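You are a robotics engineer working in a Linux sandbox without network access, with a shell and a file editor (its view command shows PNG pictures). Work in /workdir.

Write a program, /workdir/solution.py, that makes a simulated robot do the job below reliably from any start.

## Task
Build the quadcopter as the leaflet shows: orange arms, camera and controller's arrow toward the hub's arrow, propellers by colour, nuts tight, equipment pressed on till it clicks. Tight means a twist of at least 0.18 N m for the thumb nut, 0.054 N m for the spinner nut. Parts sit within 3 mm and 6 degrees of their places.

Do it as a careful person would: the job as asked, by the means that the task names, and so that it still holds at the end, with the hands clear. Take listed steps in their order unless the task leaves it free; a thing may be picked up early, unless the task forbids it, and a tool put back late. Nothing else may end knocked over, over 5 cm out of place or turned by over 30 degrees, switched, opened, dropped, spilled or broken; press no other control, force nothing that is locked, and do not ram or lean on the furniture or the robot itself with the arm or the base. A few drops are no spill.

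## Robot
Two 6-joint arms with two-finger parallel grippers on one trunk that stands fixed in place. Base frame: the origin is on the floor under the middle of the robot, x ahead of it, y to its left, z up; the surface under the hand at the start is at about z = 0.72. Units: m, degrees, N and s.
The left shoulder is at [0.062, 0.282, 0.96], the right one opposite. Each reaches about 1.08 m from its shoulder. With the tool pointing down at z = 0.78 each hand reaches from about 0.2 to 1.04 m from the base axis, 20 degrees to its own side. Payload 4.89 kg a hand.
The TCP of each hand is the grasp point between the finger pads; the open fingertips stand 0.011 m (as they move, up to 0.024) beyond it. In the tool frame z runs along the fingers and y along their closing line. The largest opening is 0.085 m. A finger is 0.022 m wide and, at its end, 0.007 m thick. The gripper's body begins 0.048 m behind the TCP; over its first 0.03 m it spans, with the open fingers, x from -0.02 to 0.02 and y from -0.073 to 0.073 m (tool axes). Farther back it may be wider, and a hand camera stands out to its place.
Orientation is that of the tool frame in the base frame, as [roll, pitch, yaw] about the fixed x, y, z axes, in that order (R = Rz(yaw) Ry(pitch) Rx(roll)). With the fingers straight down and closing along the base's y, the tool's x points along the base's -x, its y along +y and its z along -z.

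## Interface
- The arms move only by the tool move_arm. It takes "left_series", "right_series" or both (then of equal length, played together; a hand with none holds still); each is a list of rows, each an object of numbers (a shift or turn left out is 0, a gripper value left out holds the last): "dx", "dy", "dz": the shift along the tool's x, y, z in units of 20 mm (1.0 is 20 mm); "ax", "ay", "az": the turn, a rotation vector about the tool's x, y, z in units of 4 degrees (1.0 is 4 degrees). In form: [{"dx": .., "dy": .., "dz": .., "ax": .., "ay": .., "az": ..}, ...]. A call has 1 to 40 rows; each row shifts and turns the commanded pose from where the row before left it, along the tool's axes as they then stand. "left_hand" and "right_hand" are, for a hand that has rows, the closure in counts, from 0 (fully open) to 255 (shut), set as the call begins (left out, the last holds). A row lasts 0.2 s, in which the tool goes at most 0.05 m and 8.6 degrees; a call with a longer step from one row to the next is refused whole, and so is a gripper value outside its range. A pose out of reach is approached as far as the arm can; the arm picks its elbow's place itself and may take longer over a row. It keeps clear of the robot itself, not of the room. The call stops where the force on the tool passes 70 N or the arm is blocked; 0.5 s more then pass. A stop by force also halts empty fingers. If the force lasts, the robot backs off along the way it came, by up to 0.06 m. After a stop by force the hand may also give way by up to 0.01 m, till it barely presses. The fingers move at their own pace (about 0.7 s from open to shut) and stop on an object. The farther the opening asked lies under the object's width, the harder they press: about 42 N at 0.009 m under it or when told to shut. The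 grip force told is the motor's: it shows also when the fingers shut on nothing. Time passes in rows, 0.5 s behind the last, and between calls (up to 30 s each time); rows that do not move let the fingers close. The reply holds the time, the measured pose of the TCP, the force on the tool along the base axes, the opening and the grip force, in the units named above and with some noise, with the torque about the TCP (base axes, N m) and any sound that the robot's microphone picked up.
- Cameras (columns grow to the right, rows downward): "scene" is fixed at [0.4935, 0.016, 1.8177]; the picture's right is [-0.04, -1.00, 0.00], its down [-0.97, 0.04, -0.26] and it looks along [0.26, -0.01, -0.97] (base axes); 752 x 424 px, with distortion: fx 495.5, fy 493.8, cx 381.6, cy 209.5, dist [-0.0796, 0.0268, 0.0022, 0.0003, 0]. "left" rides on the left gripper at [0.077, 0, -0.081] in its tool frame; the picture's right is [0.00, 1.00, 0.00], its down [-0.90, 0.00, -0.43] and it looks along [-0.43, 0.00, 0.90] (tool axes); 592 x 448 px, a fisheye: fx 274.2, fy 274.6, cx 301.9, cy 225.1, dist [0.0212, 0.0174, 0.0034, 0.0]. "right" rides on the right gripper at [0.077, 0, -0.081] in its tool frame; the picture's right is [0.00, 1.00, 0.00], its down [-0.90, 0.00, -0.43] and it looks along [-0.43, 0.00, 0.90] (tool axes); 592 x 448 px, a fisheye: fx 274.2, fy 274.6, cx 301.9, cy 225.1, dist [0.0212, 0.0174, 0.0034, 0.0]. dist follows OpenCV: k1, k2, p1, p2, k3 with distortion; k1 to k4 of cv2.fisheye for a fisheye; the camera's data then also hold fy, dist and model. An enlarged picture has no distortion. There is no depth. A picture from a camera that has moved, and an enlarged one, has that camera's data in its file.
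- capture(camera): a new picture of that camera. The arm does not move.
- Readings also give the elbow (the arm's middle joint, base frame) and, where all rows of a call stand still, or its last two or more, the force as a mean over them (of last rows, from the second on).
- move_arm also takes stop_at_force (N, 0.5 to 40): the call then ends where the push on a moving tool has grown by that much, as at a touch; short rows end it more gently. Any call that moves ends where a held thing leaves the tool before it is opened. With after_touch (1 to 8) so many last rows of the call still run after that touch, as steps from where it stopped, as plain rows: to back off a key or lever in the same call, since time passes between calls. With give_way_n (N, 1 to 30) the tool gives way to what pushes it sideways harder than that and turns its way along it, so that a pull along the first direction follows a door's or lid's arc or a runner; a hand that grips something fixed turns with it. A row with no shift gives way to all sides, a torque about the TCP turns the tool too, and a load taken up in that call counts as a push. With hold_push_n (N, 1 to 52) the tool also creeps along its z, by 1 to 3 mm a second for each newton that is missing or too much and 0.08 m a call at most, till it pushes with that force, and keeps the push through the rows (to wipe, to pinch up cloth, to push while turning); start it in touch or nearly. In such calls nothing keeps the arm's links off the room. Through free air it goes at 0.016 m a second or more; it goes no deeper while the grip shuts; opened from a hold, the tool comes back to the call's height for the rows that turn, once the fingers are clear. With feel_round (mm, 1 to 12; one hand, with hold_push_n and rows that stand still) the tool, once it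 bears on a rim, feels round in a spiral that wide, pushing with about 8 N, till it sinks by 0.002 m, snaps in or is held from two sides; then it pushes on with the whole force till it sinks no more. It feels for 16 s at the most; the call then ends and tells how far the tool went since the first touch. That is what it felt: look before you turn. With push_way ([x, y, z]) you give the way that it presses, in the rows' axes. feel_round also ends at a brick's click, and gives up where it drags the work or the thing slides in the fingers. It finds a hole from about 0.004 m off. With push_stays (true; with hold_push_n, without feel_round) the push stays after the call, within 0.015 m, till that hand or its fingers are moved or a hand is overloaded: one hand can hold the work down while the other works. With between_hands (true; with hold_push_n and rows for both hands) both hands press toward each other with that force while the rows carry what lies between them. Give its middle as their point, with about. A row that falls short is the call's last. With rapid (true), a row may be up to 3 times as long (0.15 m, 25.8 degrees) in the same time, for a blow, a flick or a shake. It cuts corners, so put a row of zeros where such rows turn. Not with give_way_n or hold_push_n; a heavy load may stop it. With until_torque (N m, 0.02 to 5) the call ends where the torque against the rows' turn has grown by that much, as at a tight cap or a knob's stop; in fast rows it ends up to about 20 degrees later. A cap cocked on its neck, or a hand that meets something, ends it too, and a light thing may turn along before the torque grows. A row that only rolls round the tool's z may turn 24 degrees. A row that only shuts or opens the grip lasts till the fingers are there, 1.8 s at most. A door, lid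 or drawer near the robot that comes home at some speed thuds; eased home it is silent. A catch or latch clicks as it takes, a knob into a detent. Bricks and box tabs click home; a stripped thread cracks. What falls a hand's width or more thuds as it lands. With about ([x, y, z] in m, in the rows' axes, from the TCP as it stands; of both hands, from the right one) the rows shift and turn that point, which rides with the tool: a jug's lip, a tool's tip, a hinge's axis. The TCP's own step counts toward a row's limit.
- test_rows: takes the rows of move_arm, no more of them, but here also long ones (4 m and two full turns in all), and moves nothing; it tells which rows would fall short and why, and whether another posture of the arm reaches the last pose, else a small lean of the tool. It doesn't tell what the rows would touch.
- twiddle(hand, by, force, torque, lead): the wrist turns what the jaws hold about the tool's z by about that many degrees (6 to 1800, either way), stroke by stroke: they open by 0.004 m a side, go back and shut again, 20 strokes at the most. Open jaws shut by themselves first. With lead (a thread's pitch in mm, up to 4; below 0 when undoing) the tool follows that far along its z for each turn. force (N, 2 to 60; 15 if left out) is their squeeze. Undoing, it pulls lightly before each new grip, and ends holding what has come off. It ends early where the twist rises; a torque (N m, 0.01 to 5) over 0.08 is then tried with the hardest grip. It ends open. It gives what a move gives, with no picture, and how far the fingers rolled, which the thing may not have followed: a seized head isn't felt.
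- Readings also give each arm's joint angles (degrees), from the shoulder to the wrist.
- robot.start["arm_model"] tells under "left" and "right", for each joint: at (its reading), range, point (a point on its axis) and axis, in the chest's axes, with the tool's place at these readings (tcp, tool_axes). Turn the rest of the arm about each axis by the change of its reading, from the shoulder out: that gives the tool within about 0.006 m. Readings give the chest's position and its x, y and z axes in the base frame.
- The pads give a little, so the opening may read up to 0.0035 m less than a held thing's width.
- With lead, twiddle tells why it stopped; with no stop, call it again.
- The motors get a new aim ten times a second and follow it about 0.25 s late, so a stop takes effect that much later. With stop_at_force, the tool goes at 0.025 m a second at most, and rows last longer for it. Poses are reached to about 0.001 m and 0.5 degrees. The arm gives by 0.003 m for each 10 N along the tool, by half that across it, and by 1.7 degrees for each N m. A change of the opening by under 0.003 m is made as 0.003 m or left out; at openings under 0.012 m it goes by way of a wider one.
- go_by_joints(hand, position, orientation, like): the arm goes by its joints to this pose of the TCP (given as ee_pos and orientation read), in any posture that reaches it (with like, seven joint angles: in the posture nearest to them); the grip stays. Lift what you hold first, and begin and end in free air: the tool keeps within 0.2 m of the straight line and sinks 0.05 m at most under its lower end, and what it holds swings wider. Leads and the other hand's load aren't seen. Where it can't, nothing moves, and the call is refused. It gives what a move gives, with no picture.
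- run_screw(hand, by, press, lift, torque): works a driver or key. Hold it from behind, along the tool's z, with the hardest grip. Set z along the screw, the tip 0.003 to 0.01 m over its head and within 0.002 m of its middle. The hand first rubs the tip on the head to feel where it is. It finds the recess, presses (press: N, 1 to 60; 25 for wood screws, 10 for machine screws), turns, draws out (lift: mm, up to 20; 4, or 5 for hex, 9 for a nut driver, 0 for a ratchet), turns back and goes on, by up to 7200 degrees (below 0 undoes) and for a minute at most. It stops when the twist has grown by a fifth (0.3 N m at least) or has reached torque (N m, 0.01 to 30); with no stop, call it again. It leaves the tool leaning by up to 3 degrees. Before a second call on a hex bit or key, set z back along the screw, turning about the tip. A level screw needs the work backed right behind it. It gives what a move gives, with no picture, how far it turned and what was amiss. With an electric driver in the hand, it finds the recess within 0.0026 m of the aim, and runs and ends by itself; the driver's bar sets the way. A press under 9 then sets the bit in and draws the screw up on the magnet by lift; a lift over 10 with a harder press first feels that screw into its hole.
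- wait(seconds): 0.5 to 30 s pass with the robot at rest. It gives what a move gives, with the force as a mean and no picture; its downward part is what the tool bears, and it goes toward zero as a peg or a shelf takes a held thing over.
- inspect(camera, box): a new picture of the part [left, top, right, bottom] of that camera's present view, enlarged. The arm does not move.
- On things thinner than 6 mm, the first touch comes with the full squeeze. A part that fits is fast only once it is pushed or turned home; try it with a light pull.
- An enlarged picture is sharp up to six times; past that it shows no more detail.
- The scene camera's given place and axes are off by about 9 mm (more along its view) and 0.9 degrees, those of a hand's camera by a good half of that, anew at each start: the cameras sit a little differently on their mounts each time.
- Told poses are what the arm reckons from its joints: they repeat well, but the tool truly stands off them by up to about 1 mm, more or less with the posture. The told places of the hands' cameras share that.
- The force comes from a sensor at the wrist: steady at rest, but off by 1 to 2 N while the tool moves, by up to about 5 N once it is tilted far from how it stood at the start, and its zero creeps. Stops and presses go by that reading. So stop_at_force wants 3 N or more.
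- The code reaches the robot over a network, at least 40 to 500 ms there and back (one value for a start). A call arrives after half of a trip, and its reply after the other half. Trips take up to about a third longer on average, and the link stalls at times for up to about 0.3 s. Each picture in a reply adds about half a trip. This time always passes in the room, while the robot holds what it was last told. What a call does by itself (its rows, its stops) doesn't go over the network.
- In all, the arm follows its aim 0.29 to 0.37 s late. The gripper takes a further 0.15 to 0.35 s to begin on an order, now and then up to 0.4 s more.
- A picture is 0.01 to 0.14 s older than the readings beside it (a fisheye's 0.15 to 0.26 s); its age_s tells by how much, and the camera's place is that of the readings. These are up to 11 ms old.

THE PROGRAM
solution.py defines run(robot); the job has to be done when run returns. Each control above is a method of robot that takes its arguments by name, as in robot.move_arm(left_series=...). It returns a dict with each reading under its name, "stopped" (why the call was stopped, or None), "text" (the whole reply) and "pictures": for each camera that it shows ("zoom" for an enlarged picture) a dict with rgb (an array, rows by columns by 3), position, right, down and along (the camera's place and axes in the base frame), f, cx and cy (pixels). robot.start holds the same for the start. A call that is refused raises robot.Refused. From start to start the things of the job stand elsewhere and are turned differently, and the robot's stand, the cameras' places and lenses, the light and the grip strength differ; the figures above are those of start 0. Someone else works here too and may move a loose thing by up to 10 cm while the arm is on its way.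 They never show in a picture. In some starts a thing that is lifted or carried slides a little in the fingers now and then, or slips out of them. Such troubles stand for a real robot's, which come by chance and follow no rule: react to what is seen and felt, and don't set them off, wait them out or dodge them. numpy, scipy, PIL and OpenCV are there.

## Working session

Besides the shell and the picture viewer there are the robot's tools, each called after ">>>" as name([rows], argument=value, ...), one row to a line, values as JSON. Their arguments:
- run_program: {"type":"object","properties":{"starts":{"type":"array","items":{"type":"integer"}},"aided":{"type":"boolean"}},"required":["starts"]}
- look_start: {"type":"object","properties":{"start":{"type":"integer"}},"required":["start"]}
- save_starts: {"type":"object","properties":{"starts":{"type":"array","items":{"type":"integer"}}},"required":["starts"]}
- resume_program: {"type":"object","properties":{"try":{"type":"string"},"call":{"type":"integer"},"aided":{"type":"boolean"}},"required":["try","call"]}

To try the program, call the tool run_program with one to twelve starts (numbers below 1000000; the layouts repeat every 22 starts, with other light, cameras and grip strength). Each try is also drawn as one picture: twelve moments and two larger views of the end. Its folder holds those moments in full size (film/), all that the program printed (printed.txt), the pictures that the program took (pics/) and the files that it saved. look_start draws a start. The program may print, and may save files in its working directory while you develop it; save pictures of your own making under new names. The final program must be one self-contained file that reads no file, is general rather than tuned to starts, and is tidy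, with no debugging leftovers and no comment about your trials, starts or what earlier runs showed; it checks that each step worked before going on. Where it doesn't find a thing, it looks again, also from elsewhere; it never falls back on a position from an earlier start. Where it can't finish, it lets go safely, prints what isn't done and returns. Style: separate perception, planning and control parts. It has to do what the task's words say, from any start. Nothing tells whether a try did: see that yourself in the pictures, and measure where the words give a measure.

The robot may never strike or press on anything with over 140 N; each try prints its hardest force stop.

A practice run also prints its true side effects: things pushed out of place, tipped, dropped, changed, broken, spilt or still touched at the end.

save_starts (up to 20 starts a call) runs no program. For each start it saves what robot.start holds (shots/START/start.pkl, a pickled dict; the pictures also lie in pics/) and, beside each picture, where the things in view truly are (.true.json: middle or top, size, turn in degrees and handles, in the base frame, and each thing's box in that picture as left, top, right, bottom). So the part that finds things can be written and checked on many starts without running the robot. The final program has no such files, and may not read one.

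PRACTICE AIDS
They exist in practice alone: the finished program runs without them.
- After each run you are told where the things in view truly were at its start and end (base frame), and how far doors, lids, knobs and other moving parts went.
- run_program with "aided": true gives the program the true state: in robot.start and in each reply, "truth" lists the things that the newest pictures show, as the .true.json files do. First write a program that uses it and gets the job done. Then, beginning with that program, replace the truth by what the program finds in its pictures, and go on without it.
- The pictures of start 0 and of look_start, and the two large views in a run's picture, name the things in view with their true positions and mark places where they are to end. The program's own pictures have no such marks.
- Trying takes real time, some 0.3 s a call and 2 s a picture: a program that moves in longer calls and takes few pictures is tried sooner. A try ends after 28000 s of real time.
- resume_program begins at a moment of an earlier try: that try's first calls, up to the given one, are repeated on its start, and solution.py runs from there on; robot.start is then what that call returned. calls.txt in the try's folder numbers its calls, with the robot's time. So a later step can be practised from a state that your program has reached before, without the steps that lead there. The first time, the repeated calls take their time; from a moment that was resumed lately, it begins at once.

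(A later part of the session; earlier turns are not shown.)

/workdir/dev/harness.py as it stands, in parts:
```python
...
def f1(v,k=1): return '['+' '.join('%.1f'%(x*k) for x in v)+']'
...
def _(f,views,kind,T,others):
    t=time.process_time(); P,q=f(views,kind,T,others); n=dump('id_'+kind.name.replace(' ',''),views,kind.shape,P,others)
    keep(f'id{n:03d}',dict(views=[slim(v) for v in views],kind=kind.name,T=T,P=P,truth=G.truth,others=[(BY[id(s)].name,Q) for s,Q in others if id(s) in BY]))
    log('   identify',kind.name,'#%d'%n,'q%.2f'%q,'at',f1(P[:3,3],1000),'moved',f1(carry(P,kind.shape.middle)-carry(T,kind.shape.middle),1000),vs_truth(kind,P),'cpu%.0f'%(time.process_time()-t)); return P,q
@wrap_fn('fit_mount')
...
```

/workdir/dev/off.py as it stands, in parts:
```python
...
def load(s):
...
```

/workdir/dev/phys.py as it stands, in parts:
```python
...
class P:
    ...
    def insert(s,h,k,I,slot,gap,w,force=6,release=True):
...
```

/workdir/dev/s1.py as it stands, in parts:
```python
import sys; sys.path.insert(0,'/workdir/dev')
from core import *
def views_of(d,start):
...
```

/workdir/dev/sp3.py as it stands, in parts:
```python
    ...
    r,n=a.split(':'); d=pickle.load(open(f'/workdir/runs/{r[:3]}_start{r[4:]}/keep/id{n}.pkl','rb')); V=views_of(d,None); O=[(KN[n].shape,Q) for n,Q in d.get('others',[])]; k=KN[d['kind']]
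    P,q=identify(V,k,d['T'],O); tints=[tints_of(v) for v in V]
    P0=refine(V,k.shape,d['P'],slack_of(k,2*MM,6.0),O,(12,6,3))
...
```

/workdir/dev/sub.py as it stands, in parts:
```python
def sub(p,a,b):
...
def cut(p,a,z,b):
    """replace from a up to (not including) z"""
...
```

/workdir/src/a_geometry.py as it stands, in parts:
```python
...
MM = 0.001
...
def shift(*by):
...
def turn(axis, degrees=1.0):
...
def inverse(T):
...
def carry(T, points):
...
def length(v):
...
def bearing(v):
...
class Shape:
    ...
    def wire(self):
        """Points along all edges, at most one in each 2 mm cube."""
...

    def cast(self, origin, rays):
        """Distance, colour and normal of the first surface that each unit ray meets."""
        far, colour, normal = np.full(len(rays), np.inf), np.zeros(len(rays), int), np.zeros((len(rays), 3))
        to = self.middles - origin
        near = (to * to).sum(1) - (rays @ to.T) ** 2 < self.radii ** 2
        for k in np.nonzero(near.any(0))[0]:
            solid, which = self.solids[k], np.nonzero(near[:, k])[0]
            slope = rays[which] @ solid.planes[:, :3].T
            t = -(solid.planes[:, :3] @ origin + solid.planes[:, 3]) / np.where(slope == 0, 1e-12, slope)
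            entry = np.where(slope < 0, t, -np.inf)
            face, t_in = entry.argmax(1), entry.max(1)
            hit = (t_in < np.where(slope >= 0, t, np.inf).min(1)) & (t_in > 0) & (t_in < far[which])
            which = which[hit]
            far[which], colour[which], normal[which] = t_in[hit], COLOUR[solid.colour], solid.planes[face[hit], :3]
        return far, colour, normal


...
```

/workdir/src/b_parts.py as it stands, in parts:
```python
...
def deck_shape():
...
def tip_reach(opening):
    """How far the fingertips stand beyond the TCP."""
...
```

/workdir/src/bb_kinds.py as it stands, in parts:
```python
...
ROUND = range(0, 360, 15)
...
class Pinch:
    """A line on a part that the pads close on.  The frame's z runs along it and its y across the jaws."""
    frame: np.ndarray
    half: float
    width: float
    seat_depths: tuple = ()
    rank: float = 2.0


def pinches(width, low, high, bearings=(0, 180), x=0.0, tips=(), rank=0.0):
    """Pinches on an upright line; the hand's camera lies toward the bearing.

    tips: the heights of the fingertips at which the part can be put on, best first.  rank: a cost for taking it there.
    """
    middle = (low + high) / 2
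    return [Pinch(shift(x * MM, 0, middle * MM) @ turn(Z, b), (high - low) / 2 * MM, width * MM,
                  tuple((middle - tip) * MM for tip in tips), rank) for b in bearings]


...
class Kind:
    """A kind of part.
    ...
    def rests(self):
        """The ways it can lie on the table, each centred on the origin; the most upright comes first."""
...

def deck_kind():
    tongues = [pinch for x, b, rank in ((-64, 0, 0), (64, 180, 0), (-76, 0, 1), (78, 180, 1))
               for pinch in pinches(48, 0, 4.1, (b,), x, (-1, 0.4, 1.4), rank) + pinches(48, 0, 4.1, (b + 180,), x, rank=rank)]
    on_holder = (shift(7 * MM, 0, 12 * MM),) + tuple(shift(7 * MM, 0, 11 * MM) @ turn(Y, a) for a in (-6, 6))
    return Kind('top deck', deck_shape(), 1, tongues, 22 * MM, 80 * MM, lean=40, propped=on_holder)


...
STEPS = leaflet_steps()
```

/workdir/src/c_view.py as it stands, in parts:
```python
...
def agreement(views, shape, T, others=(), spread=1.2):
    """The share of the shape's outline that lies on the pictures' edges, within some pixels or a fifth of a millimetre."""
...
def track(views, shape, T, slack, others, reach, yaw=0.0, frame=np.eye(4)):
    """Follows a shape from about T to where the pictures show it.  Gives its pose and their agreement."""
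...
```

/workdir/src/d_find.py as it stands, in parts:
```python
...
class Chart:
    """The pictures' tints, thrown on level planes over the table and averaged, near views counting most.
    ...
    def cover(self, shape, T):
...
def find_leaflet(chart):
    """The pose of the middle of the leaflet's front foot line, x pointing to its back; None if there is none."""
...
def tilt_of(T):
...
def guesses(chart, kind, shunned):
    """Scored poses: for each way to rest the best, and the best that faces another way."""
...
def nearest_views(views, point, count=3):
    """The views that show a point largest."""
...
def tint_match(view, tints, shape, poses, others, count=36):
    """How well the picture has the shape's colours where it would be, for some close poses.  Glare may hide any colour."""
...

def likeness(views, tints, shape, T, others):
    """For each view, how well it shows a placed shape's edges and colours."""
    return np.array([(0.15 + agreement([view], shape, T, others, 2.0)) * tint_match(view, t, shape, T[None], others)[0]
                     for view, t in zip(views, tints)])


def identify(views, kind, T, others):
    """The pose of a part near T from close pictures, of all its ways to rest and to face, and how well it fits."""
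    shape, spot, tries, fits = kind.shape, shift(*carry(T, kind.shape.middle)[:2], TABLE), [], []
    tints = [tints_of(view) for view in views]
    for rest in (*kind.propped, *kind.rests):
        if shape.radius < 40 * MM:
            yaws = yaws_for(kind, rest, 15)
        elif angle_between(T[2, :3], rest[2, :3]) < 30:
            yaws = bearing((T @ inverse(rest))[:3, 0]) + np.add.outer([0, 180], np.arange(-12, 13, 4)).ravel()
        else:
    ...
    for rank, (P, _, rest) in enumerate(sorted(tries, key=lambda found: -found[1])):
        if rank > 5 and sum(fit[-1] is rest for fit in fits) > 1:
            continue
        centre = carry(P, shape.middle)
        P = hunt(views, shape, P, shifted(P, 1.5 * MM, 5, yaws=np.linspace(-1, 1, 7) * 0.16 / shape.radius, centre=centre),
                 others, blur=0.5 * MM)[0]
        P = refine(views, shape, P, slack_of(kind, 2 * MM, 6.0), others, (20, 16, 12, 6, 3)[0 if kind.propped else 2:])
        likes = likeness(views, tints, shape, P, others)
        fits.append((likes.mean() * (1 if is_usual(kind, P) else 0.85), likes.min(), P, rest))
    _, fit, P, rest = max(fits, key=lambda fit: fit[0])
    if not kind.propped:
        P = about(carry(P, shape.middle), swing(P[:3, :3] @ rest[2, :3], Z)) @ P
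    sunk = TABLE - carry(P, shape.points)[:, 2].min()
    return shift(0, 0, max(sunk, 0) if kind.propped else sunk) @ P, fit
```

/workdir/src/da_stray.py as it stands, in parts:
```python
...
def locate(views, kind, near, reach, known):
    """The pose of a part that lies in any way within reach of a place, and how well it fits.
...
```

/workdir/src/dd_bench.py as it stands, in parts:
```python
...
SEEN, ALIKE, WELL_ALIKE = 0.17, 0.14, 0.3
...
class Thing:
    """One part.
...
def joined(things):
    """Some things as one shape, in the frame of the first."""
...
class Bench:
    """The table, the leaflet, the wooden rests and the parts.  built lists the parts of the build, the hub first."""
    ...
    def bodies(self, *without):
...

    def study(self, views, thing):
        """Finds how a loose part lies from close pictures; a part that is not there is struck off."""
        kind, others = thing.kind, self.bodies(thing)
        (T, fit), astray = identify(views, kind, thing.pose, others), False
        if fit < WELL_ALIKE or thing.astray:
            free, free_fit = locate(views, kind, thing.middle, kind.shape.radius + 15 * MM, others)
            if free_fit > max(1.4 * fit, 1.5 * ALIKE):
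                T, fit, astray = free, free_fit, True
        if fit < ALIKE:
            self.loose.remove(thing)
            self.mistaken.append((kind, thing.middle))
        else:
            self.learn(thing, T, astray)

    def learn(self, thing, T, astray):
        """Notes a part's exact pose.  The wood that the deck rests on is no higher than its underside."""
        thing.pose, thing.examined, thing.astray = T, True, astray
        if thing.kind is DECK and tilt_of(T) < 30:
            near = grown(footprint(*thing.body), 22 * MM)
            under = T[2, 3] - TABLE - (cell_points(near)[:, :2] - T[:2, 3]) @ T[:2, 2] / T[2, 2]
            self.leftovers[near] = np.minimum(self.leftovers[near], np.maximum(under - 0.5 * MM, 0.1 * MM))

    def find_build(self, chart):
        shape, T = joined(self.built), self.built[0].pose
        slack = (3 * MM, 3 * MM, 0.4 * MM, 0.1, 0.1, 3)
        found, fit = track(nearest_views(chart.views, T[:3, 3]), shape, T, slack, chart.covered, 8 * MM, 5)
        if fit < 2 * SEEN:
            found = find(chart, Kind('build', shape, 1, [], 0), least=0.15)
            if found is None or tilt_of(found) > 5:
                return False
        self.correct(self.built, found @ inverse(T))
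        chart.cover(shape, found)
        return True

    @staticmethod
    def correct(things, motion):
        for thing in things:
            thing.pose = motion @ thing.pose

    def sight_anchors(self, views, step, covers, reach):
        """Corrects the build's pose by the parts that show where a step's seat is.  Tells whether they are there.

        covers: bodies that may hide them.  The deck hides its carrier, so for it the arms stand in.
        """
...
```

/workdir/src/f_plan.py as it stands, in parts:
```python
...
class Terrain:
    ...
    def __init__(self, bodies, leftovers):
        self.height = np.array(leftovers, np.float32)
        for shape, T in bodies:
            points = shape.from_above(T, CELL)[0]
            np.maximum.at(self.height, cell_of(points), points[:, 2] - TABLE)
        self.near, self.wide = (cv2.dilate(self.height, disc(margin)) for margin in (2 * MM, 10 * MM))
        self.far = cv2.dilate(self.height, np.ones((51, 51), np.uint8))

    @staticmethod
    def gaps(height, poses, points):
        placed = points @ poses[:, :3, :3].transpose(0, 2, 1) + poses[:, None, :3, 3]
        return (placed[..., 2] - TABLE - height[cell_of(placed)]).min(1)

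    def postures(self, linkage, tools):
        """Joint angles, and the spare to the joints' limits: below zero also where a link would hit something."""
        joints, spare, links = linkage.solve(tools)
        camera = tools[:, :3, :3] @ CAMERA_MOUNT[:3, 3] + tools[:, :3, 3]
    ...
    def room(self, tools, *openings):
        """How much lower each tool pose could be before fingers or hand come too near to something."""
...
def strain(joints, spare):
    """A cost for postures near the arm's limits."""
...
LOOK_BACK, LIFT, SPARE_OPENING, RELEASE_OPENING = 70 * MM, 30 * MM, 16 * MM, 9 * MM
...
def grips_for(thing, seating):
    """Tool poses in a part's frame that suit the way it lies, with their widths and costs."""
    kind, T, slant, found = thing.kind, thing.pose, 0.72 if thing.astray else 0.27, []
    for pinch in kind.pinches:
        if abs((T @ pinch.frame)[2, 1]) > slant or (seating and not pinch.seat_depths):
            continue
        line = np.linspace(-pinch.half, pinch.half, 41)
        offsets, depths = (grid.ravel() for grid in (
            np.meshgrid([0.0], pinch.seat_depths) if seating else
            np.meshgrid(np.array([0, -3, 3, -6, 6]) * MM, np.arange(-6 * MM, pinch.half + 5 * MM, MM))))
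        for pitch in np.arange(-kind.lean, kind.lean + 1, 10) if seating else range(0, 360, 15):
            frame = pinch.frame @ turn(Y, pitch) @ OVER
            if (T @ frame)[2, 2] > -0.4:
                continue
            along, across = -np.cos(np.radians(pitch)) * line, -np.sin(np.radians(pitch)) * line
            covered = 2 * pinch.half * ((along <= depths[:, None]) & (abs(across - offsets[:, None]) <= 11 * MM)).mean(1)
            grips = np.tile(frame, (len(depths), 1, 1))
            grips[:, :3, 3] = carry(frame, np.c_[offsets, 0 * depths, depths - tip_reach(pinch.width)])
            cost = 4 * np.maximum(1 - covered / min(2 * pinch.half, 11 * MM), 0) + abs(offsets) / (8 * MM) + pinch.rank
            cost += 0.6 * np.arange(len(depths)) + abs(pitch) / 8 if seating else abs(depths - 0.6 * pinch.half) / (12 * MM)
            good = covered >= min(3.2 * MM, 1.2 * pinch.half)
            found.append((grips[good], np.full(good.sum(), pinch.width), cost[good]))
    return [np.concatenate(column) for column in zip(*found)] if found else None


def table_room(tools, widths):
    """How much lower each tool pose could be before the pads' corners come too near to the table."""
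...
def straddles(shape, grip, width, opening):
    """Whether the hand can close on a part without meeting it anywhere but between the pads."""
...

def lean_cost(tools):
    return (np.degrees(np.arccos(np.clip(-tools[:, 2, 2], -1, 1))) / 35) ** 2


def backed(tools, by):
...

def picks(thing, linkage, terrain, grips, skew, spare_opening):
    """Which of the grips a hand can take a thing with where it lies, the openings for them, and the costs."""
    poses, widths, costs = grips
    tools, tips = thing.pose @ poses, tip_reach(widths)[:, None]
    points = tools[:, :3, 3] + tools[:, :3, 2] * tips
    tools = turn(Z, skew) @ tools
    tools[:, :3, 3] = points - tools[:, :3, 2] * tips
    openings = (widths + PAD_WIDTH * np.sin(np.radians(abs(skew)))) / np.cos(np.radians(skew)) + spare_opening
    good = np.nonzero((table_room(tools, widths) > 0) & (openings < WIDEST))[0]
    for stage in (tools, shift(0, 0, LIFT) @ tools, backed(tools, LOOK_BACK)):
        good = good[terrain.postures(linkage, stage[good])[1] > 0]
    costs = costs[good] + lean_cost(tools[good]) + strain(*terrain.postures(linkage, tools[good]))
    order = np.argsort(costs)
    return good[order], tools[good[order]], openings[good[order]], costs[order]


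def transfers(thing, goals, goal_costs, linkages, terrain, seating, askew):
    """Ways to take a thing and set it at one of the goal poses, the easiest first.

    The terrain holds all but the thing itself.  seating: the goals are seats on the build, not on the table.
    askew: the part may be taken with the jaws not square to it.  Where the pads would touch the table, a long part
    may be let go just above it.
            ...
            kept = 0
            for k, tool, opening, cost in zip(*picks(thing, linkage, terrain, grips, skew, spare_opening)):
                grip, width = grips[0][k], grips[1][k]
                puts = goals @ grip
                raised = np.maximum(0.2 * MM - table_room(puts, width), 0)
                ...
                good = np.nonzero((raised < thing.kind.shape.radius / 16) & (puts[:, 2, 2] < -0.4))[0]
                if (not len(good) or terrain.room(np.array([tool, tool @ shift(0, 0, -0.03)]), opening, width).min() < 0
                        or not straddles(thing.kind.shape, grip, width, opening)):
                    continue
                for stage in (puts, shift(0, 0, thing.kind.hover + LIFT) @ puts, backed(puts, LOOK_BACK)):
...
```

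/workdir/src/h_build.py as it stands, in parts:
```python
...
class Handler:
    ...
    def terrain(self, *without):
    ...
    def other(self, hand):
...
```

```bash
cd /workdir
python3 - <<'E'
import sys; sys.path.insert(0,'dev')
from sub import *
# ---- kinds
sub('src/bb_kinds.py','''    """A line on a part that the pads close on.  The frame's z runs along it and its y across the jaws."""
''','''    """A line on a part that the pads close on.  The frame's z runs along it and its y across the jaws.

    aside: how far from the pads' middles it may lie.
    """
''')
sub('src/bb_kinds.py',"    rank: float = 2.0\n","    rank: float = 2.0\n    aside: float = 6 * MM\n")
sub('src/bb_kinds.py',"x=0.0, tips=(), rank=0.0):","x=0.0, tips=(), rank=0.0, aside=6.0):")
sub('src/bb_kinds.py',"tuple((middle - tip) * MM for tip in tips), rank) for b in bearings]","tuple((middle - tip) * MM for tip in tips), rank, aside * MM) for b in bearings]")
cut('src/bb_kinds.py',"def deck_kind():","    on_holder =",'''def deck_kind():
    holds = pinches(5.8, 6, 14, ROUND[::2], -98, rank=5, aside=0)
    for x, inward, rank in ((-64, 0, 0), (64, 180, 0), (-76, 0, 1), (78, 180, 1)):
        holds += pinches(48, 0, 4.1, (inward,), x, (-1, 0.4, 1.4), rank, aside=10.5)
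        holds += pinches(48, 0, 4.1, (inward + 180,), x, rank=rank, aside=10.5)
''')
sub('src/bb_kinds.py',"deck_shape(), 1, tongues,","deck_shape(), 1, holds,")
# ---- grips
sub('src/f_plan.py',"""            np.meshgrid(np.array([0, -3, 3, -6, 6]) * MM, np.arange(-6 * MM, pinch.half + 5 * MM, MM))))
""","""            np.meshgrid(np.unique(np.linspace(-pinch.aside, pinch.aside, 5)),
                        np.arange(-12 * MM, pinch.half + 5 * MM, min(MM, pinch.half / 5)))))
""")
sub('src/f_plan.py',"def lean_cost(tools):",'''def span(shape, grip, width):
    """The least opening at which the fingers pass a part on their way to a grip."""
    x, y, z = carry(inverse(grip), shape.wire).T
    return max(2 * abs(y[(abs(x) < 12 * MM) & (z < tip_reach(width))]).max(initial=0), width)


def lean_cost(tools):''')
cut('src/f_plan.py',"def picks(","def transfers(",'''def picks(thing, linkage, terrain, grips, skew):
    """Which of the grips a hand can take a thing with where it lies, the tool's poses for them, and the costs."""
    poses, widths, costs = grips
    tools, tips = thing.pose @ poses, tip_reach(widths)[:, None]
    points = tools[:, :3, 3] + tools[:, :3, 2] * tips
    tools = turn(Z, skew) @ tools
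    tools[:, :3, 3] = points - tools[:, :3, 2] * tips
    good = np.nonzero(table_room(tools, widths) > 0)[0]
    for stage in (tools, shift(0, 0, LIFT) @ tools, backed(tools, LOOK_BACK)):
        good = good[terrain.postures(linkage, stage[good])[1] > 0]
    costs = costs[good] + lean_cost(tools[good]) + strain(*terrain.postures(linkage, tools[good]))
    order = np.argsort(costs)
    return good[order], tools[good[order]], costs[order]


''')
sub('src/f_plan.py',"""            for k, tool, opening, cost in zip(*picks(thing, linkage, terrain, grips, skew, spare_opening)):
                grip, width = grips[0][k], grips[1][k]
""","""            for k, tool, cost in zip(*picks(thing, linkage, terrain, grips, skew)):
                grip, width = grips[0][k], grips[1][k]
                opening = spare_opening + (span(thing.kind.shape, inverse(thing.pose) @ tool, width) if skew else width)
""")
sub('src/f_plan.py',"""                if (not len(good) or terrain.room(np.array([tool, tool @ shift(0, 0, -0.03)]), opening, width).min() < 0
                        or not straddles(thing.kind.shape, grip, width, opening)):
""","""                if (not len(good) or opening > WIDEST or not straddles(thing.kind.shape, grip, width, opening)
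                        or terrain.room(np.array([tool, backed(tool, 30 * MM)]), opening, width).min() < 0):
""")
# ---- bench
sub('src/a_geometry.py',"    def cast(self, origin, rays):\n",'''    def holds(self, points, depth):
        """Which points lie inside, deeper than some depth."""
        return np.any([(points @ solid.planes[:, :3].T + solid.planes[:, 3]).max(1) < -depth for solid in self.solids], 0)

    def cast(self, origin, rays):
''')
cut('src/d_find.py',"def likeness(","def identify(",'''def likeness(views, tints, shape, T, others):
    """For each view, how well it shows a placed shape's edges and colours; less if it would lie inside the others."""
    clash = sum(other.holds(carry(inverse(P) @ T, shape.wire[::4]), MM).mean() for other, P in others
                if length(carry(P, other.middle) - carry(T, shape.middle)) < other.radius + shape.radius)
    return np.array([(0.15 + agreement([view], shape, T, others, 2.0)) * tint_match(view, t, shape, T[None], others)[0]
                     for view, t in zip(views, tints)]) * max(1 - 3 * clash, 0.1)


''')
sub('src/d_find.py','''of all its ways to rest and to face, and how well it fits."""''','''of all its ways to rest and to face, and its likeness."""''')
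sub('src/d_find.py',"likes.min(), P, rest))\n    _, fit, P, rest =","likes, P, rest))\n    _, likes, P, rest =")
sub('src/d_find.py',"else sunk) @ P, fit\n","else sunk) @ P, likes\n")
cut('src/dd_bench.py',"    def study(self","    def learn(",'''    def study(self, views, thing):
        """Finds how a loose part lies from close pictures; a part that is not there is struck off."""
        kind, others = thing.kind, self.bodies(thing)
        T, likes = identify(views, kind, thing.pose, others)
        if likes.min() < WELL_ALIKE or thing.astray:
            free, fit = locate(views, kind, thing.middle, kind.shape.radius + 15 * MM, others)
            if fit > 1.5 * ALIKE:
                T, likes = max((T, likes), identify(views, kind, free, others), key=lambda found: found[1].mean())
                if fit > 1.3 * likes.mean():
                    return self.learn(thing, free, astray=True)
        if likes.min() > ALIKE:
            return self.learn(thing, T, astray=False)
        self.loose.remove(thing)
        self.mistaken.append((kind, thing.middle))

''')
cut('src/dd_bench.py',"    def find_build(self","    @staticmethod",'''    def find_build(self, chart):
        """Looks for the build where it was, else all over the table.  Tells whether it was found."""
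        shape, T = joined(self.built), self.built[0].pose
        slack = (3 * MM, 3 * MM, 0.4 * MM, 0.1, 0.1, 3)

        def follow(P):
            for reach in (12 * MM, 5 * MM):
                P, fit = track(nearest_views(chart.views, P[:3, 3]), shape, P, slack, chart.covered, reach, reach / 0.002)
            return P, fit

        found, fit = follow(T)
        if fit < 2 * SEEN:
            places = sorted(guesses(chart, Kind('build', shape, 1, [], 0), ()), key=lambda guess: -guess[0])
            tries = [follow(P) for _, P in places if tilt_of(P) < 5]
            found, fit = max(tries + [(found, fit)], key=lambda found: found[1])
        if fit > 2 * SEEN:
            self.correct(self.built, found @ inverse(T))
            chart.cover(shape, found)
        return fit > 2 * SEEN

''')
E
cd dev; sed -i 's/P,q=identify(V,k,d\[.T.\],O); ch/P,q=identify(V,k,d["T"],O); q=q.min(); ch/' m3.py; sed -i "s/P,q=identify(V,k,d\['T'\],O); tints/P,q=identify(V,k,d['T'],O); q=q.min(); tints/" sp3.py
python3 - <<'E'
import sys; sys.path.insert(0,'/workdir/dev')
from sub import *
sub('dev/harness.py',"'#%d'%n,'q%.2f'%q,'at',f1(P[:3,3],1000),'moved'","'#%d'%n,'q%.2f'%q.min(),'at',f1(P[:3,3],1000),'moved'")
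E
cat > fb.py <<'E'
from s1 import *
import core
KN={s.kind.name:s.kind for s in STEPS}
for run,st,prev in (('020_start18','092','state05'),('020_start13','074','state05'),('020_start18','070','state05')):
    d=pickle.load(open(f'/workdir/runs/{run}/keep/stock{st}.pkl','rb')); V=views_of(d,None); s=pickle.load(open(f'/workdir/runs/{run}/keep/{prev}.pkl','rb'))
    for off in (np.eye(4),shift(.06,-.05,0)):
        B=Bench(); B.built=[Thing(KN[n],off@T,STEPS[k],True) for n,T,k,*e in s['built']]; c=Chart(V); c.cover(LEAFLET,find_leaflet(c)); t=time.time()
        ok=B.find_build(c); T=B.built[0].pose; O=d['built'][0][1]; sh=joined(B.built)
        print(run,st,ok,T[:3,3],round(bearing(T[:3,0]),1),'then',O[:3,3],round(bearing(O[:3,0]),1),'t%.0f'%(time.time()-t),[round(tilt_of(r)) for r in Kind('b',sh,1,[],0).rests],Kind('b',sh,1,[],0).rests[0][:3,3])
E
python3 fb.py; python3 sp3.py 020_13:077 020_18:080 020_13:108 020_13:075
```

```text
020_start18 092 True [ 0.57  -0.141  0.719] -62.1 then [ 0.564 -0.14   0.72 ] -67.6 t4 [0] [ 0.005 -0.     0.   ]
020_start18 092 True [ 0.571 -0.141  0.719] -62.1 then [ 0.564 -0.14   0.72 ] -67.6 t3 [0] [ 0.005 -0.     0.   ]
020_start13 074 True [ 0.548 -0.163  0.72 ] 111.4 then [ 0.548 -0.163  0.72 ] 111.3 t4 [0] [0.005 0.    0.   ]
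020_start13 074 True [ 0.548 -0.163  0.72 ] 111.3 then [ 0.548 -0.163  0.72 ] 111.3 t4 [0] [0.005 0.    0.   ]
020_start18 070 True [ 0.571 -0.141  0.72 ] -89.6 then [ 0.571 -0.141  0.72 ] -89.6 t1 [0] [ 0.005 -0.     0.   ]
020_start18 070 True [ 0.571 -0.141  0.72 ] -89.7 then [ 0.571 -0.141  0.72 ] -89.6 t4 [0] [ 0.005 -0.     0.   ]
020_13:077 q0.02 [0.035 0.018] old pose [0.04  0.013] agree [np.float64(0.3), np.float64(0.05)]
020_18:080 q0.18 [0.649 0.16 ] old pose [0.668 0.178] agree [np.float64(0.56), np.float64(0.54)]
020_13:108 q0.37 [0.348 0.358] old pose [0.418 0.373] agree [np.float64(0.39), np.float64(0.37)]
020_13:075 q0.16 [0.149 0.143] old pose [0.159 0.186] agree [np.float64(0.27), np.float64(0.25)]
```

```bash
cd /workdir; wc -l src/*.py dev/harness.py; cat src/h_build.py
```

```text
   239 src/a_geometry.py
   107 src/b_parts.py
   152 src/bb_kinds.py
   297 src/c_view.py
   354 src/d_find.py
    77 src/da_stray.py
   164 src/dd_bench.py
    74 src/e_linkage.py
   402 src/f_plan.py
   146 src/g_hand.py
   456 src/h_build.py
   126 dev/harness.py
  2594 total


# ======================================================================================
# Control: looking, and moving parts about
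# ======================================================================================

SURVEY = ((0.50, 0.33, 0), (0.74, 0.36, 0), (0.82, 0.36, 22), (0.76, 0.10, 8), (0.52, 0.08, 0))


class Handler:
    """Works with one hand at a time, while the other waits at its home."""

    def __init__(self, robot):
        self.hands, self.refused = {side: Hand(robot, side) for side in SIDES}, robot.Refused
        self.linkages = {side: hand.linkage for side, hand in self.hands.items()}
        self.bench, self.site, self.lost, self.surveys, self.bad_grips = Bench(), None, True, 0, []
        for hand, other in itertools.permutations(self.hands.values()):
            hand.linkage.keep_off = np.vstack([other.linkage.solve(other.home)[2][0], other.home[:3, 3]])

    def terrain(self, *without):
        return Terrain(self.bench.bodies(*without), self.bench.leftovers)

    def travel(self, hand, goal, opening=None):
        """Takes a hand, with what it holds, round all obstacles to a pose."""
        terrain, wide = self.terrain(hand.hold and hand.hold.thing), max(hand.opening, opening or 0)
        load = carry(hand.hold.pose, load_points(hand.hold.thing.kind)) if hand.hold else np.zeros((0, 3))
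        for stops in ([hand.pose, goal], [hand.pose, shift(0.1, -0.3 * hand.home[1, 3], -0.05) @ hand.home, goal]):
            paths = [plan_path(hand.linkage, terrain, A, B, wide, load) for A, B in zip(stops, stops[1:])]
            if all(path is not None for path in paths):
                return hand.follow(np.concatenate(paths), opening)
        raise Setback(f'there is no free way for the {hand.side} hand')

    def park(self, hand):
        if hand.is_at(hand.home):
            return
        if hand.pose[2, 3] > 0.95 and self.bench.leaflet is None:
            hand.move(hand.home, opening=WIDEST)
        else:
            self.travel(hand, hand.home, WIDEST)

    def other(self, hand):
        return next(other for other in self.hands.values() if other is not hand)

    def engage(self, side):
        """The hand that is to work, once the other is out of its way."""
        self.park(self.other(self.hands[side]))
        return self.hands[side]

    def survey(self):
        """Looks the whole table over with both hands' cameras, from other places each time."""
        offset = np.array([-0.02, 0.04, -0.02]) * (self.surveys % 3)
        self.surveys += 1
        views = {side: [] for side in SIDES}
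        for side, sign in zip(SIDES, (1, -1)):
            hand = self.engage(side)
            self.park(hand)
            for x, y, lean in SURVEY:
                hand.move(shift(([x, y, 1.0] + offset) * [1, sign, 1]) @ turn(Y, -lean) @ DOWN, opening=WIDEST)
                views[side].append(hand.look_round())
            hand.move(hand.home)
        if not self.bench.take_stock(sum(views.values(), [])):
            raise Setback('the leaflet or the build is not to be seen', lost=True)
        fresh = [side for side in SIDES if self.hands[side].mount is CAMERA_MOUNT]
        for side in fresh:
            self.calibrate(self.engage(side))
            for view in views[side]:
                view.camera = view.tool @ self.hands[side].mount
        if fresh:
            self.bench.take_stock(sum(views.values(), []))
        self.lost = False

    def calibrate(self, hand):
        """Finds where a hand's camera truly sits, by looking at the hub from several sides."""
        hub = next((thing for thing in self.bench.loose if thing.kind is HUB), None)
        if hub is None:
            raise Setback('the hub is not to be seen', lost=True)
        views = []
        for tool in varied_views(hand.linkage, self.terrain(), hub.middle, 0.21, hand.joints, 5, turning=0.8)[0]:
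            self.travel(hand, tool, WIDEST)
            views.append(hand.look_at(hub.middle, 75 * MM))
        mount, T, fit = fit_mount(views, HUB.shape, hub.pose) if len(views) > 2 else (None, None, 0)
        if fit < 0.45:
            raise Setback(f'the {hand.side} camera does not show the hub as it should', lost=True)
        hand.mount, hub.pose = mount, T

    def look_closely(self, point, radius, count=2):
        """Enlarged pictures of a place from different sides, by the hand that gets there best."""
        terrain = self.terrain()
        above = np.r_[point[:2], TABLE + terrain.near[cell_of(point)] + 2 * MM]
        plans = {side: varied_views(hand.linkage, terrain, above, 0.15 + radius / 2, hand.joints, count, turning=0)
                 for side, hand in self.hands.items()}
        hand, views = self.engage(min(plans, key=lambda side: plans[side][1])), []
        for tool in plans[hand.side][0]:
            self.travel(hand, tool, WIDEST)
            views.append(hand.look_at(point, radius))
        return views

    def examine(self, thing):
        views = self.look_closely(thing.middle, thing.kind.shape.radius + 15 * MM, 3 if thing.astray else 2)
        if views:
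            self.bench.study(views, thing)

    def plan(self, thing, goals, costs, seating=False, askew=False):
        """A transfer of a part to one of the goals, unlike those that have failed; or None."""
        terrain = self.terrain(thing)
        options = (transfer for transfer in transfers(thing, goals, costs, self.linkages, terrain, seating, askew)
                   if not any(is_near(transfer.tool_for(thing.pose), tool, 6 * MM, 20) for tool in self.bad_grips))
        return first_workable(thing, options, self.linkages, terrain, {side: hand.home for side, hand in self.hands.items()})

    def neighbours(self, thing):
        """The other loose parts with their gaps to a part, the nearest first."""
        distances = distance_to(footprint(*thing.body))
        gaps = [(distances[cell_of(carry(other.pose, other.kind.shape.wire))].min(), other)
                for other in self.bench.loose if other is not thing]
        return sorted(gaps, key=lambda pair: pair[0])

    def size_up(self, thing):
        """Makes sure how a part and those close to it lie."""
        for other in [other for gap, other in self.neighbours(thing) if gap < 30 * MM] + [thing]:
            if not other.examined:
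                self.examine(other)
        if not thing.examined:
            raise Setback(f'the {thing.kind.name} is not where it was seen', lost=True)

    def take(self, thing, transfer):
        """Picks a part up.  Gives the hand that holds it."""
        hand, kind = self.engage(transfer.side), thing.kind
        self.travel(hand, backed(transfer.tool_for(thing.pose), LOOK_BACK), transfer.opening)
        view = hand.look_at(thing.middle, kind.shape.radius + 8 * MM)
        slack = (2 * MM, 2 * MM, 0.05 * MM, 0.05, 0.05, 2)
        T, fit = track([view], kind.shape, thing.pose, slack, self.bench.bodies(thing), 4 * MM, 3)
        thing.examined = False
        if fit < SEEN:
            raise Setback(f'the {kind.name} is not where it was seen')
        thing.pose, tool = T, transfer.tool_for(T)
        hand.move(backed(tool, 35 * MM), step=15 * MM)
        if hand.feel(tool, step=5 * MM, force=6) > 2.5 * MM:
            self.bad_grips.append(tool)
            hand.back_off()
            raise Setback(f'the fingers met something on their way to the {kind.name}')
        missed = (inverse(tool) @ hand.pose)[:3, 3] * [1, 0, 1]
        hand.set_fingers(0)
        hold = Hold(thing, shift(-missed) @ inverse(transfer.grip), max(transfer.width, hand.opening))
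        widest = transfer.opening if transfer.skew else transfer.width + 2 * MM
        if not (transfer.width - 4.5 * MM < hand.opening < widest and self.sight_grip(hand, hold)):
            self.bad_grips.append(tool)
            hand.set_fingers(transfer.opening)
            hand.back_off()
            raise Setback(f'the fingers did not close on the {kind.name} as they should')
        hand.hold = hold
        hand.move(shift(0, 0, LIFT) @ hand.pose, step=10 * MM)
        return hand

    def sight_grip(self, hand, hold):
        """Corrects the pose of a part in the fingers before it is lifted.  Tells whether it is seen there."""
        shape, T = hold.thing.kind.shape, hand.pose @ hold.pose
        view = hand.look_at(carry(T, shape.middle), shape.radius + 8 * MM)
        found, fit = track([view], shape, T, (2 * MM, 2 * MM, 0.3 * MM, 0.7, 0.7, 2), self.bench.bodies(hold.thing), 2.5 * MM, 4)
        hold.pose = inverse(hand.pose) @ found
        return fit > SEEN

    def sight_held(self, hand, view):
        """Corrects the pose of a carried part by a picture.  Tells whether it still sits well in the fingers."""
        hold, down = hand.hold, -hand.pose[2, :3]
        pads = hand.pose @ shift(0, 0, tip_reach(hold.width) - 5 * MM) @ turn(Y, bearing([down[2], down[0]]))
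        found, fit = track_held(view, hold.thing.kind.shape, hand.pose @ hold.pose, pads, self.bench.bodies(hold.thing))
        if fit > SEEN:
            hold.pose = inverse(hand.pose) @ found
        return fit > 2 * SEEN

    def set_down(self, hand, goal, height=LIFT):
        """Carries a held part to a height over its goal on the table, and feels its way down."""
        hold, shape = hand.hold, hand.hold.thing.kind.shape
        self.travel(hand, shift(0, 0, height) @ goal @ inverse(hold.pose))
        self.sight_held(hand, hand.look_at(carry(goal, shape.middle) + height * Z, shape.radius + 8 * MM))
        tool = goal @ inverse(hold.pose)
        hand.move(shift(0, 0, height - 5 * MM) @ tool)
        if hand.feel(shift(0, 0, 10 * MM) @ tool, step=5 * MM, force=6) > 3 * MM or hand.lower(tool) > 9 * MM:
            self.bench.leftovers[footprint(shape, goal)] = LIFT
            raise Setback(f'something lies where the {hold.thing.kind.name} was to be put', lost=True)
        hold.thing.pose, hold.thing.astray = goal, False
        hand.release()
        hand.back_off()

    def free_spots(self, thing):
        occupied = self.bench.leftovers > 0
        for body in self.bench.bodies(thing) + ([] if self.site is None else [(whole_shape(), self.site)]):
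            occupied = occupied | footprint(*body)
        return free_spots(occupied, self.bench.table, thing.kind.shape.radius, self.site[:3, 3])

    def relocate(self, thing, rests, facing, askew):
        """Moves a part to a free spot, where it is to lie in one of some ways.  Tells whether that can be done."""
        spots = self.free_spots(thing)
        transfer = rests and spots and self.plan(thing, *resting_goals(thing, rests, spots, facing), askew=askew)
        if transfer:
            self.set_down(self.take(thing, transfer), transfer.goal)
        return bool(transfer)

    def stage(self, thing, facing=None, make_room=True):
        """Moves a part to where it is easier to take: upright if that can be, else more so, else as it lies."""
        self.size_up(thing)
        rests = thing.kind.rests
        better = [rest for rest in rests[1:] if tilt_of(rest) < tilt_of(thing.pose) - 30]
        same = min(rests, key=lambda rest: abs(tilt_of(rest) - tilt_of(thing.pose)))
        choices = ((rests[:1], False), (better, False), ([same], True))
        if any(self.relocate(thing, choice, facing, askew) for choice, askew in choices):
            return
        near = [other for gap, other in self.neighbours(thing) if gap < 60 * MM]
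        if not (make_room and near):
            raise Setback(f'there is no way to take the {thing.kind.name}', lost=True)
        self.stage(near[0], make_room=False)

    def put_away(self, hand):
        """Sets a held part down on a free spot, turning it as little as can be."""
        thing, T = hand.hold.thing, hand.pose @ hand.hold.pose
        rests = [rest @ twin for rest in thing.kind.rests for twin in thing.kind.twins()]
        rest = min(rests, key=lambda rest: angle_between(rest[2, :3], T[2, :3]))
        goals, costs = resting_goals(thing, [rest], self.free_spots(thing), None)
        tools, terrain = goals @ inverse(hand.hold.pose), self.terrain(thing)
        joints, spare = terrain.postures(hand.linkage, tools)
        costs = costs + strain(joints, spare) + abs(joints - hand.joints).max(1) / 60 + lean_cost(tools) + 100 * (spare < 3)
        self.set_down(hand, goals[costs.argmin()], max(HIGH - tools[costs.argmin(), 2, 3], LIFT))


# ======================================================================================
# Control: the building steps
# ======================================================================================

RUN_DOWN, TWIDDLE = 2150, 720


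class Builder(Handler):
    def choose(self, kind):
        """The loose part of a kind that is to go on next: one that lies astray, else the nearest."""
        things = [thing for thing in self.bench.loose if thing.kind is kind]
        if not things:
            raise Setback(f'no {kind.name} is to be seen', lost=True)
        middle = np.zeros(3) if self.site is None else self.site[:3, 3]
        return min(things, key=lambda thing: (not thing.astray, length(thing.middle - middle)))

    def suits_both_hands(self, site):
        """Whether either hand could hold the deck at a site while the other turns the thumb nut."""
        bodies = [(step.kind.shape, site @ step.on_hub) for step in STEPS if step.number < 3]
        terrain = Terrain(bodies + [(LEAFLET, self.bench.leaflet)], self.bench.leftovers)
        deck, on_nut = site @ shift(0, 0, 29 * MM), shift(site[:3, 3] + 68 * MM * Z) @ DOWN
        return all(plan_steadying(deck, on_nut, worker.linkage, helper.linkage, helper.home, terrain)
                   for worker, helper in itertools.permutations(self.hands.values()))

    def clear_site(self):
        """Chooses where to build, and takes away what lies there."""
        hub = self.choose(HUB)
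        others = [thing for thing in self.bench.loose if thing is not hub]
        if self.site is None:
            fixed = (self.bench.leftovers > 0) | footprint(LEAFLET, self.bench.leaflet)
            sites = rank_sites(fixed, others, self.bench.table, self.linkages)
            self.site = next(filter(self.suits_both_hands, sites[:12]), sites[0])
        distances = distance_to(footprint(whole_shape(), self.site))
        for _ in range(3 * len(others)):
            in_way = [thing for thing in self.bench.loose if thing is not hub
                      and distances[footprint(*thing.body)].min() < 22 * MM]
            if not in_way:
                break
            self.stage(in_way[0])

    def fetch(self, step):
        """Takes up a step's part so that it can be put on.  Gives the hand, and the seat in the carrier's frame."""
        thing, twins = self.choose(step.kind), step.seat @ np.array(step.kind.twins())
        for _ in range(5):
            self.size_up(thing)
            frame = self.bench.part(step.carrier).pose if step.carrier else self.site
            transfer = not thing.astray and self.plan(thing, frame @ twins, np.zeros(len(twins)), seating=True)
            if transfer:
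                return self.take(thing, transfer), inverse(frame) @ transfer.goal
            self.stage(thing, bearing((frame @ step.seat)[:3, 0]))
        raise Setback(f'there is no way to put the {step.kind.name} on', lost=True)

    def place_hub(self, step):
        self.clear_site()
        hand, _ = self.fetch(step)
        hub = hand.hold.thing
        self.set_down(hand, self.site)
        self.size_up(hub)
        if not is_near(hub.pose, self.site, 10 * MM, 8):
            raise Setback('the hub does not stand where it was put')
        self.bench.build_in(hub, step)

    def put_on(self, step):
        """Puts a step's part on its seat, makes it fast and lets go."""
        hand, seat = self.fetch(step)
        kind, thing = step.kind, hand.hold.thing
        self.seat(hand, step, seat)
        thing.pose = self.bench.part(step.carrier).pose @ seat
        if kind is THUMB_NUT:
            with self.deck_held(hand, step):
                self.screw_on(hand, kind.thread)
        elif kind.thread:
            self.screw_on(hand, kind.thread)
        elif kind.snaps:
            self.snap_on(hand)
        else:
            hand.release()
        thing.examined = bool(kind.thread or kind.snaps)
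        self.bench.build_in(thing, step)
        hand.back_off()
        hand.set_fingers(WIDEST)
        views = [hand.look_at(thing.middle, max(kind.shape.radius, 35 * MM) + 15 * MM)]
        self.lost = not self.bench.sight_anchors(views, step, [thing.body], 5 * MM)
        thing.examined |= not self.lost and self.bench.sits(views, thing)

    def confirm(self, thing):
        """Takes a second look at a part that was not seen to sit in its place."""
        views = self.look_closely(thing.middle, max(thing.kind.shape.radius, 35 * MM) + 20 * MM)
        if not self.bench.sight_anchors(views, thing.step, [thing.body], 8 * MM):
            raise Setback('the build is not where it was', lost=True)
        thing.examined = self.bench.sits(views, thing)
        if not thing.examined:
            self.bench.built.remove(thing)
            raise Setback(f'the {thing.kind.name} does not sit in its place', lost=True)

    def aim(self, hand, step, seat, gap, reach):
        """Looks at the held part and its seat from a gap above it.  Gives the tool's pose with the part seated."""
        hold, carrier = hand.hold, self.bench.part(step.carrier)
        focus = step.kind.shape.middle * Z
        view = hand.look_at([carry(hand.pose @ hold.pose, focus), carry(carrier.pose @ seat, focus)], step.kind.focus + gap / 3)
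        firm = self.sight_held(hand, view)
        if not self.bench.sight_anchors([view], step, [(step.kind.shape, hand.pose @ hold.pose)], reach):
            raise Setback('the build is not where it was', lost=True)
        if not firm:
            raise Setback(f'the {step.kind.name} sits badly in the fingers')
        return carrier.pose @ seat @ inverse(hold.pose)

    def seat(self, hand, step, seat):
        """Lowers the held part till it rests on its seat, its catches or its thread."""
        kind, carrier = step.kind, self.bench.part(step.carrier)
        touch = kind.thread.travel if kind.thread else 0.8 * MM if kind.snaps else 0.0
        self.travel(hand, shift(0, 0, kind.hover + LIFT) @ carrier.pose @ seat @ inverse(hand.hold.pose))
        tool = self.aim(hand, step, seat, kind.hover + LIFT, 10 * MM)
        for offset in (0, MM, -MM):
            hand.feel(shift(0, 0, kind.hover + 4 * MM) @ tool, step=5 * MM, force=6)
            tool = self.aim(hand, step, seat, kind.hover, 2.5 * MM) @ shift(offset, 0, 0)
            hand.move(shift(0, 0, kind.hover) @ tool)
            if hand.lower(tool) - touch < (1.6 * MM if kind.snaps else 2.5 * MM):
                return
            hand.move(shift(0, 0, kind.hover) @ hand.pose, step=5 * MM)
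        raise Setback(f'the {kind.name} does not go onto its seat')

    def snap_on(self, hand):
        """Presses a part home: in the grip, else with the shut fingertips.  Without a click, a light pull tells."""
        hold, clicked = hand.hold, hand.press(26)
        start, opening = hand.pose, hold.width + RELEASE_OPENING
        hand.release()
        if clicked:
            return
        top = carry(hold.thing.pose, hold.thing.kind.shape.points)[:, 2].max()
        over = shift(0, 0, top + tip_reach(0) - start[2, 3]) @ start
        hand.move(shift(0, 0, 12 * MM) @ over, step=10 * MM)
        hand.set_fingers(0)
        hand.lower(over)
        clicked = hand.press(45)
        hand.move(shift(0, 0, 12 * MM) @ over, step=10 * MM)
        hand.set_fingers(opening)
        if clicked:
            return
        hand.move(start, step=5 * MM)
        hand.set_fingers(0)
        if hand.feel(shift(0, 0, 5 * MM) @ start, MM, 3.5) < MM:
            hand.hold = hold
            raise Setback(f'the {hold.thing.kind.name} does not click home')
        hand.set_fingers(opening)

    @contextlib.contextmanager
    def deck_held(self, worker, step):
        """Has the other hand hold the deck, so that the build does not turn along with the thumb nut."""
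        helper, deck, nut = self.other(worker), self.bench.part(step.carrier), worker.hold.thing
        plan = plan_steadying(deck.pose, worker.pose, worker.linkage, helper.linkage, helper.home, self.terrain(deck, nut))
        if plan is None:
            yield
            return
        grip, on_nut = plan
        worker.move(worker.pose @ turn(Z, rotation_vector(inverse(worker.pose) @ on_nut)[2] / 2), on_nut)
        try:
            self.travel(helper, backed(deck.pose @ grip, LOOK_BACK), DECK_WIDTH + SPARE_OPENING)
            view = helper.look_at(carry(deck.pose @ grip, 40 * MM * Z), 55 * MM)
            self.bench.sight_anchors([view], step, [nut.body, worker.body], 3 * MM)
            helper.move(backed(deck.pose @ grip, 30 * MM), step=15 * MM)
            if helper.feel(deck.pose @ grip, step=5 * MM, force=6) < 2.5 * MM:
                helper.set_fingers(0)
            yield
        finally:
            helper.set_fingers(DECK_WIDTH + SPARE_OPENING)
            helper.move(backed(deck.pose @ grip, LOOK_BACK), step=15 * MM)
            self.park(helper)

    def screw_on(self, hand, thread):
        """Runs a nut down its thread and tightens it; takes it off again if that goes amiss."""
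        hold, hand.hold, start = hand.hold, None, hand.pose
        turned, stiff = 0.0, 0
        while turned < 1.5 * RUN_DOWN and stiff < 3:
            turned += max(hand.twiddle(TWIDDLE, thread), 10)
            ended = hand.stopped
            hand.move(shift(0, 0, -thread.pitch * MM * min(turned, RUN_DOWN) / 360) @ start)
            stiff += bool(ended)
            if ended and turned > 0.75 * RUN_DOWN and ('torque asked' in ended or stiff == 3):
                return
        hand.twiddle(-min(turned + 360, 1800), thread)
        hand.set_fingers(0)
        hand.hold = hold
        hand.move(shift(0, 0, LIFT) @ start, step=5 * MM)
        raise Setback(f'the {hold.thing.kind.name} did not run down its thread')

    def collect(self):
        """After a setback, takes the hands clear and leaves nothing in them."""
        for hand in self.hands.values():
            if self.lost or hand.hold:
                hand.retreat()
        for hand in self.hands.values():
            if hand.hold:
                self.put_away(self.engage(hand.side))

    def do(self, step):
        """Does one step of the leaflet and checks it."""
        self.collect()
        if self.lost:
            self.survey()
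        if not self.bench.part(step):
            (self.put_on if step.carrier else self.place_hub)(step)
        if not self.bench.part(step).examined:
            self.confirm(self.bench.part(step))
        self.bad_grips = []

    def finish(self):
        self.collect()
        for hand in self.hands.values():
            self.park(hand)

    def persist(self, task, name, tries):
        """Takes a task up again after each setback.  Tells whether it was done."""
        for _ in range(tries):
            try:
                task()
                return True
            except (Setback, self.refused) as setback:
                self.lost |= getattr(setback, 'lost', True)
                print(f'{name}: {setback}.')
        return False


def run(robot):
    builder = Builder(robot)
    for step in STEPS:
        if not builder.persist(functools.partial(builder.do, step), f'Step {step.number}', 10):
            break
    builder.persist(builder.finish, 'Finishing', 4)
    undone = STEPS[sum(thing.examined for thing in builder.bench.built):]
    if undone:
        print('Not done: ' + ', '.join(f'{step.kind.name} (step {step.number})' for step in undone) + '.')
```

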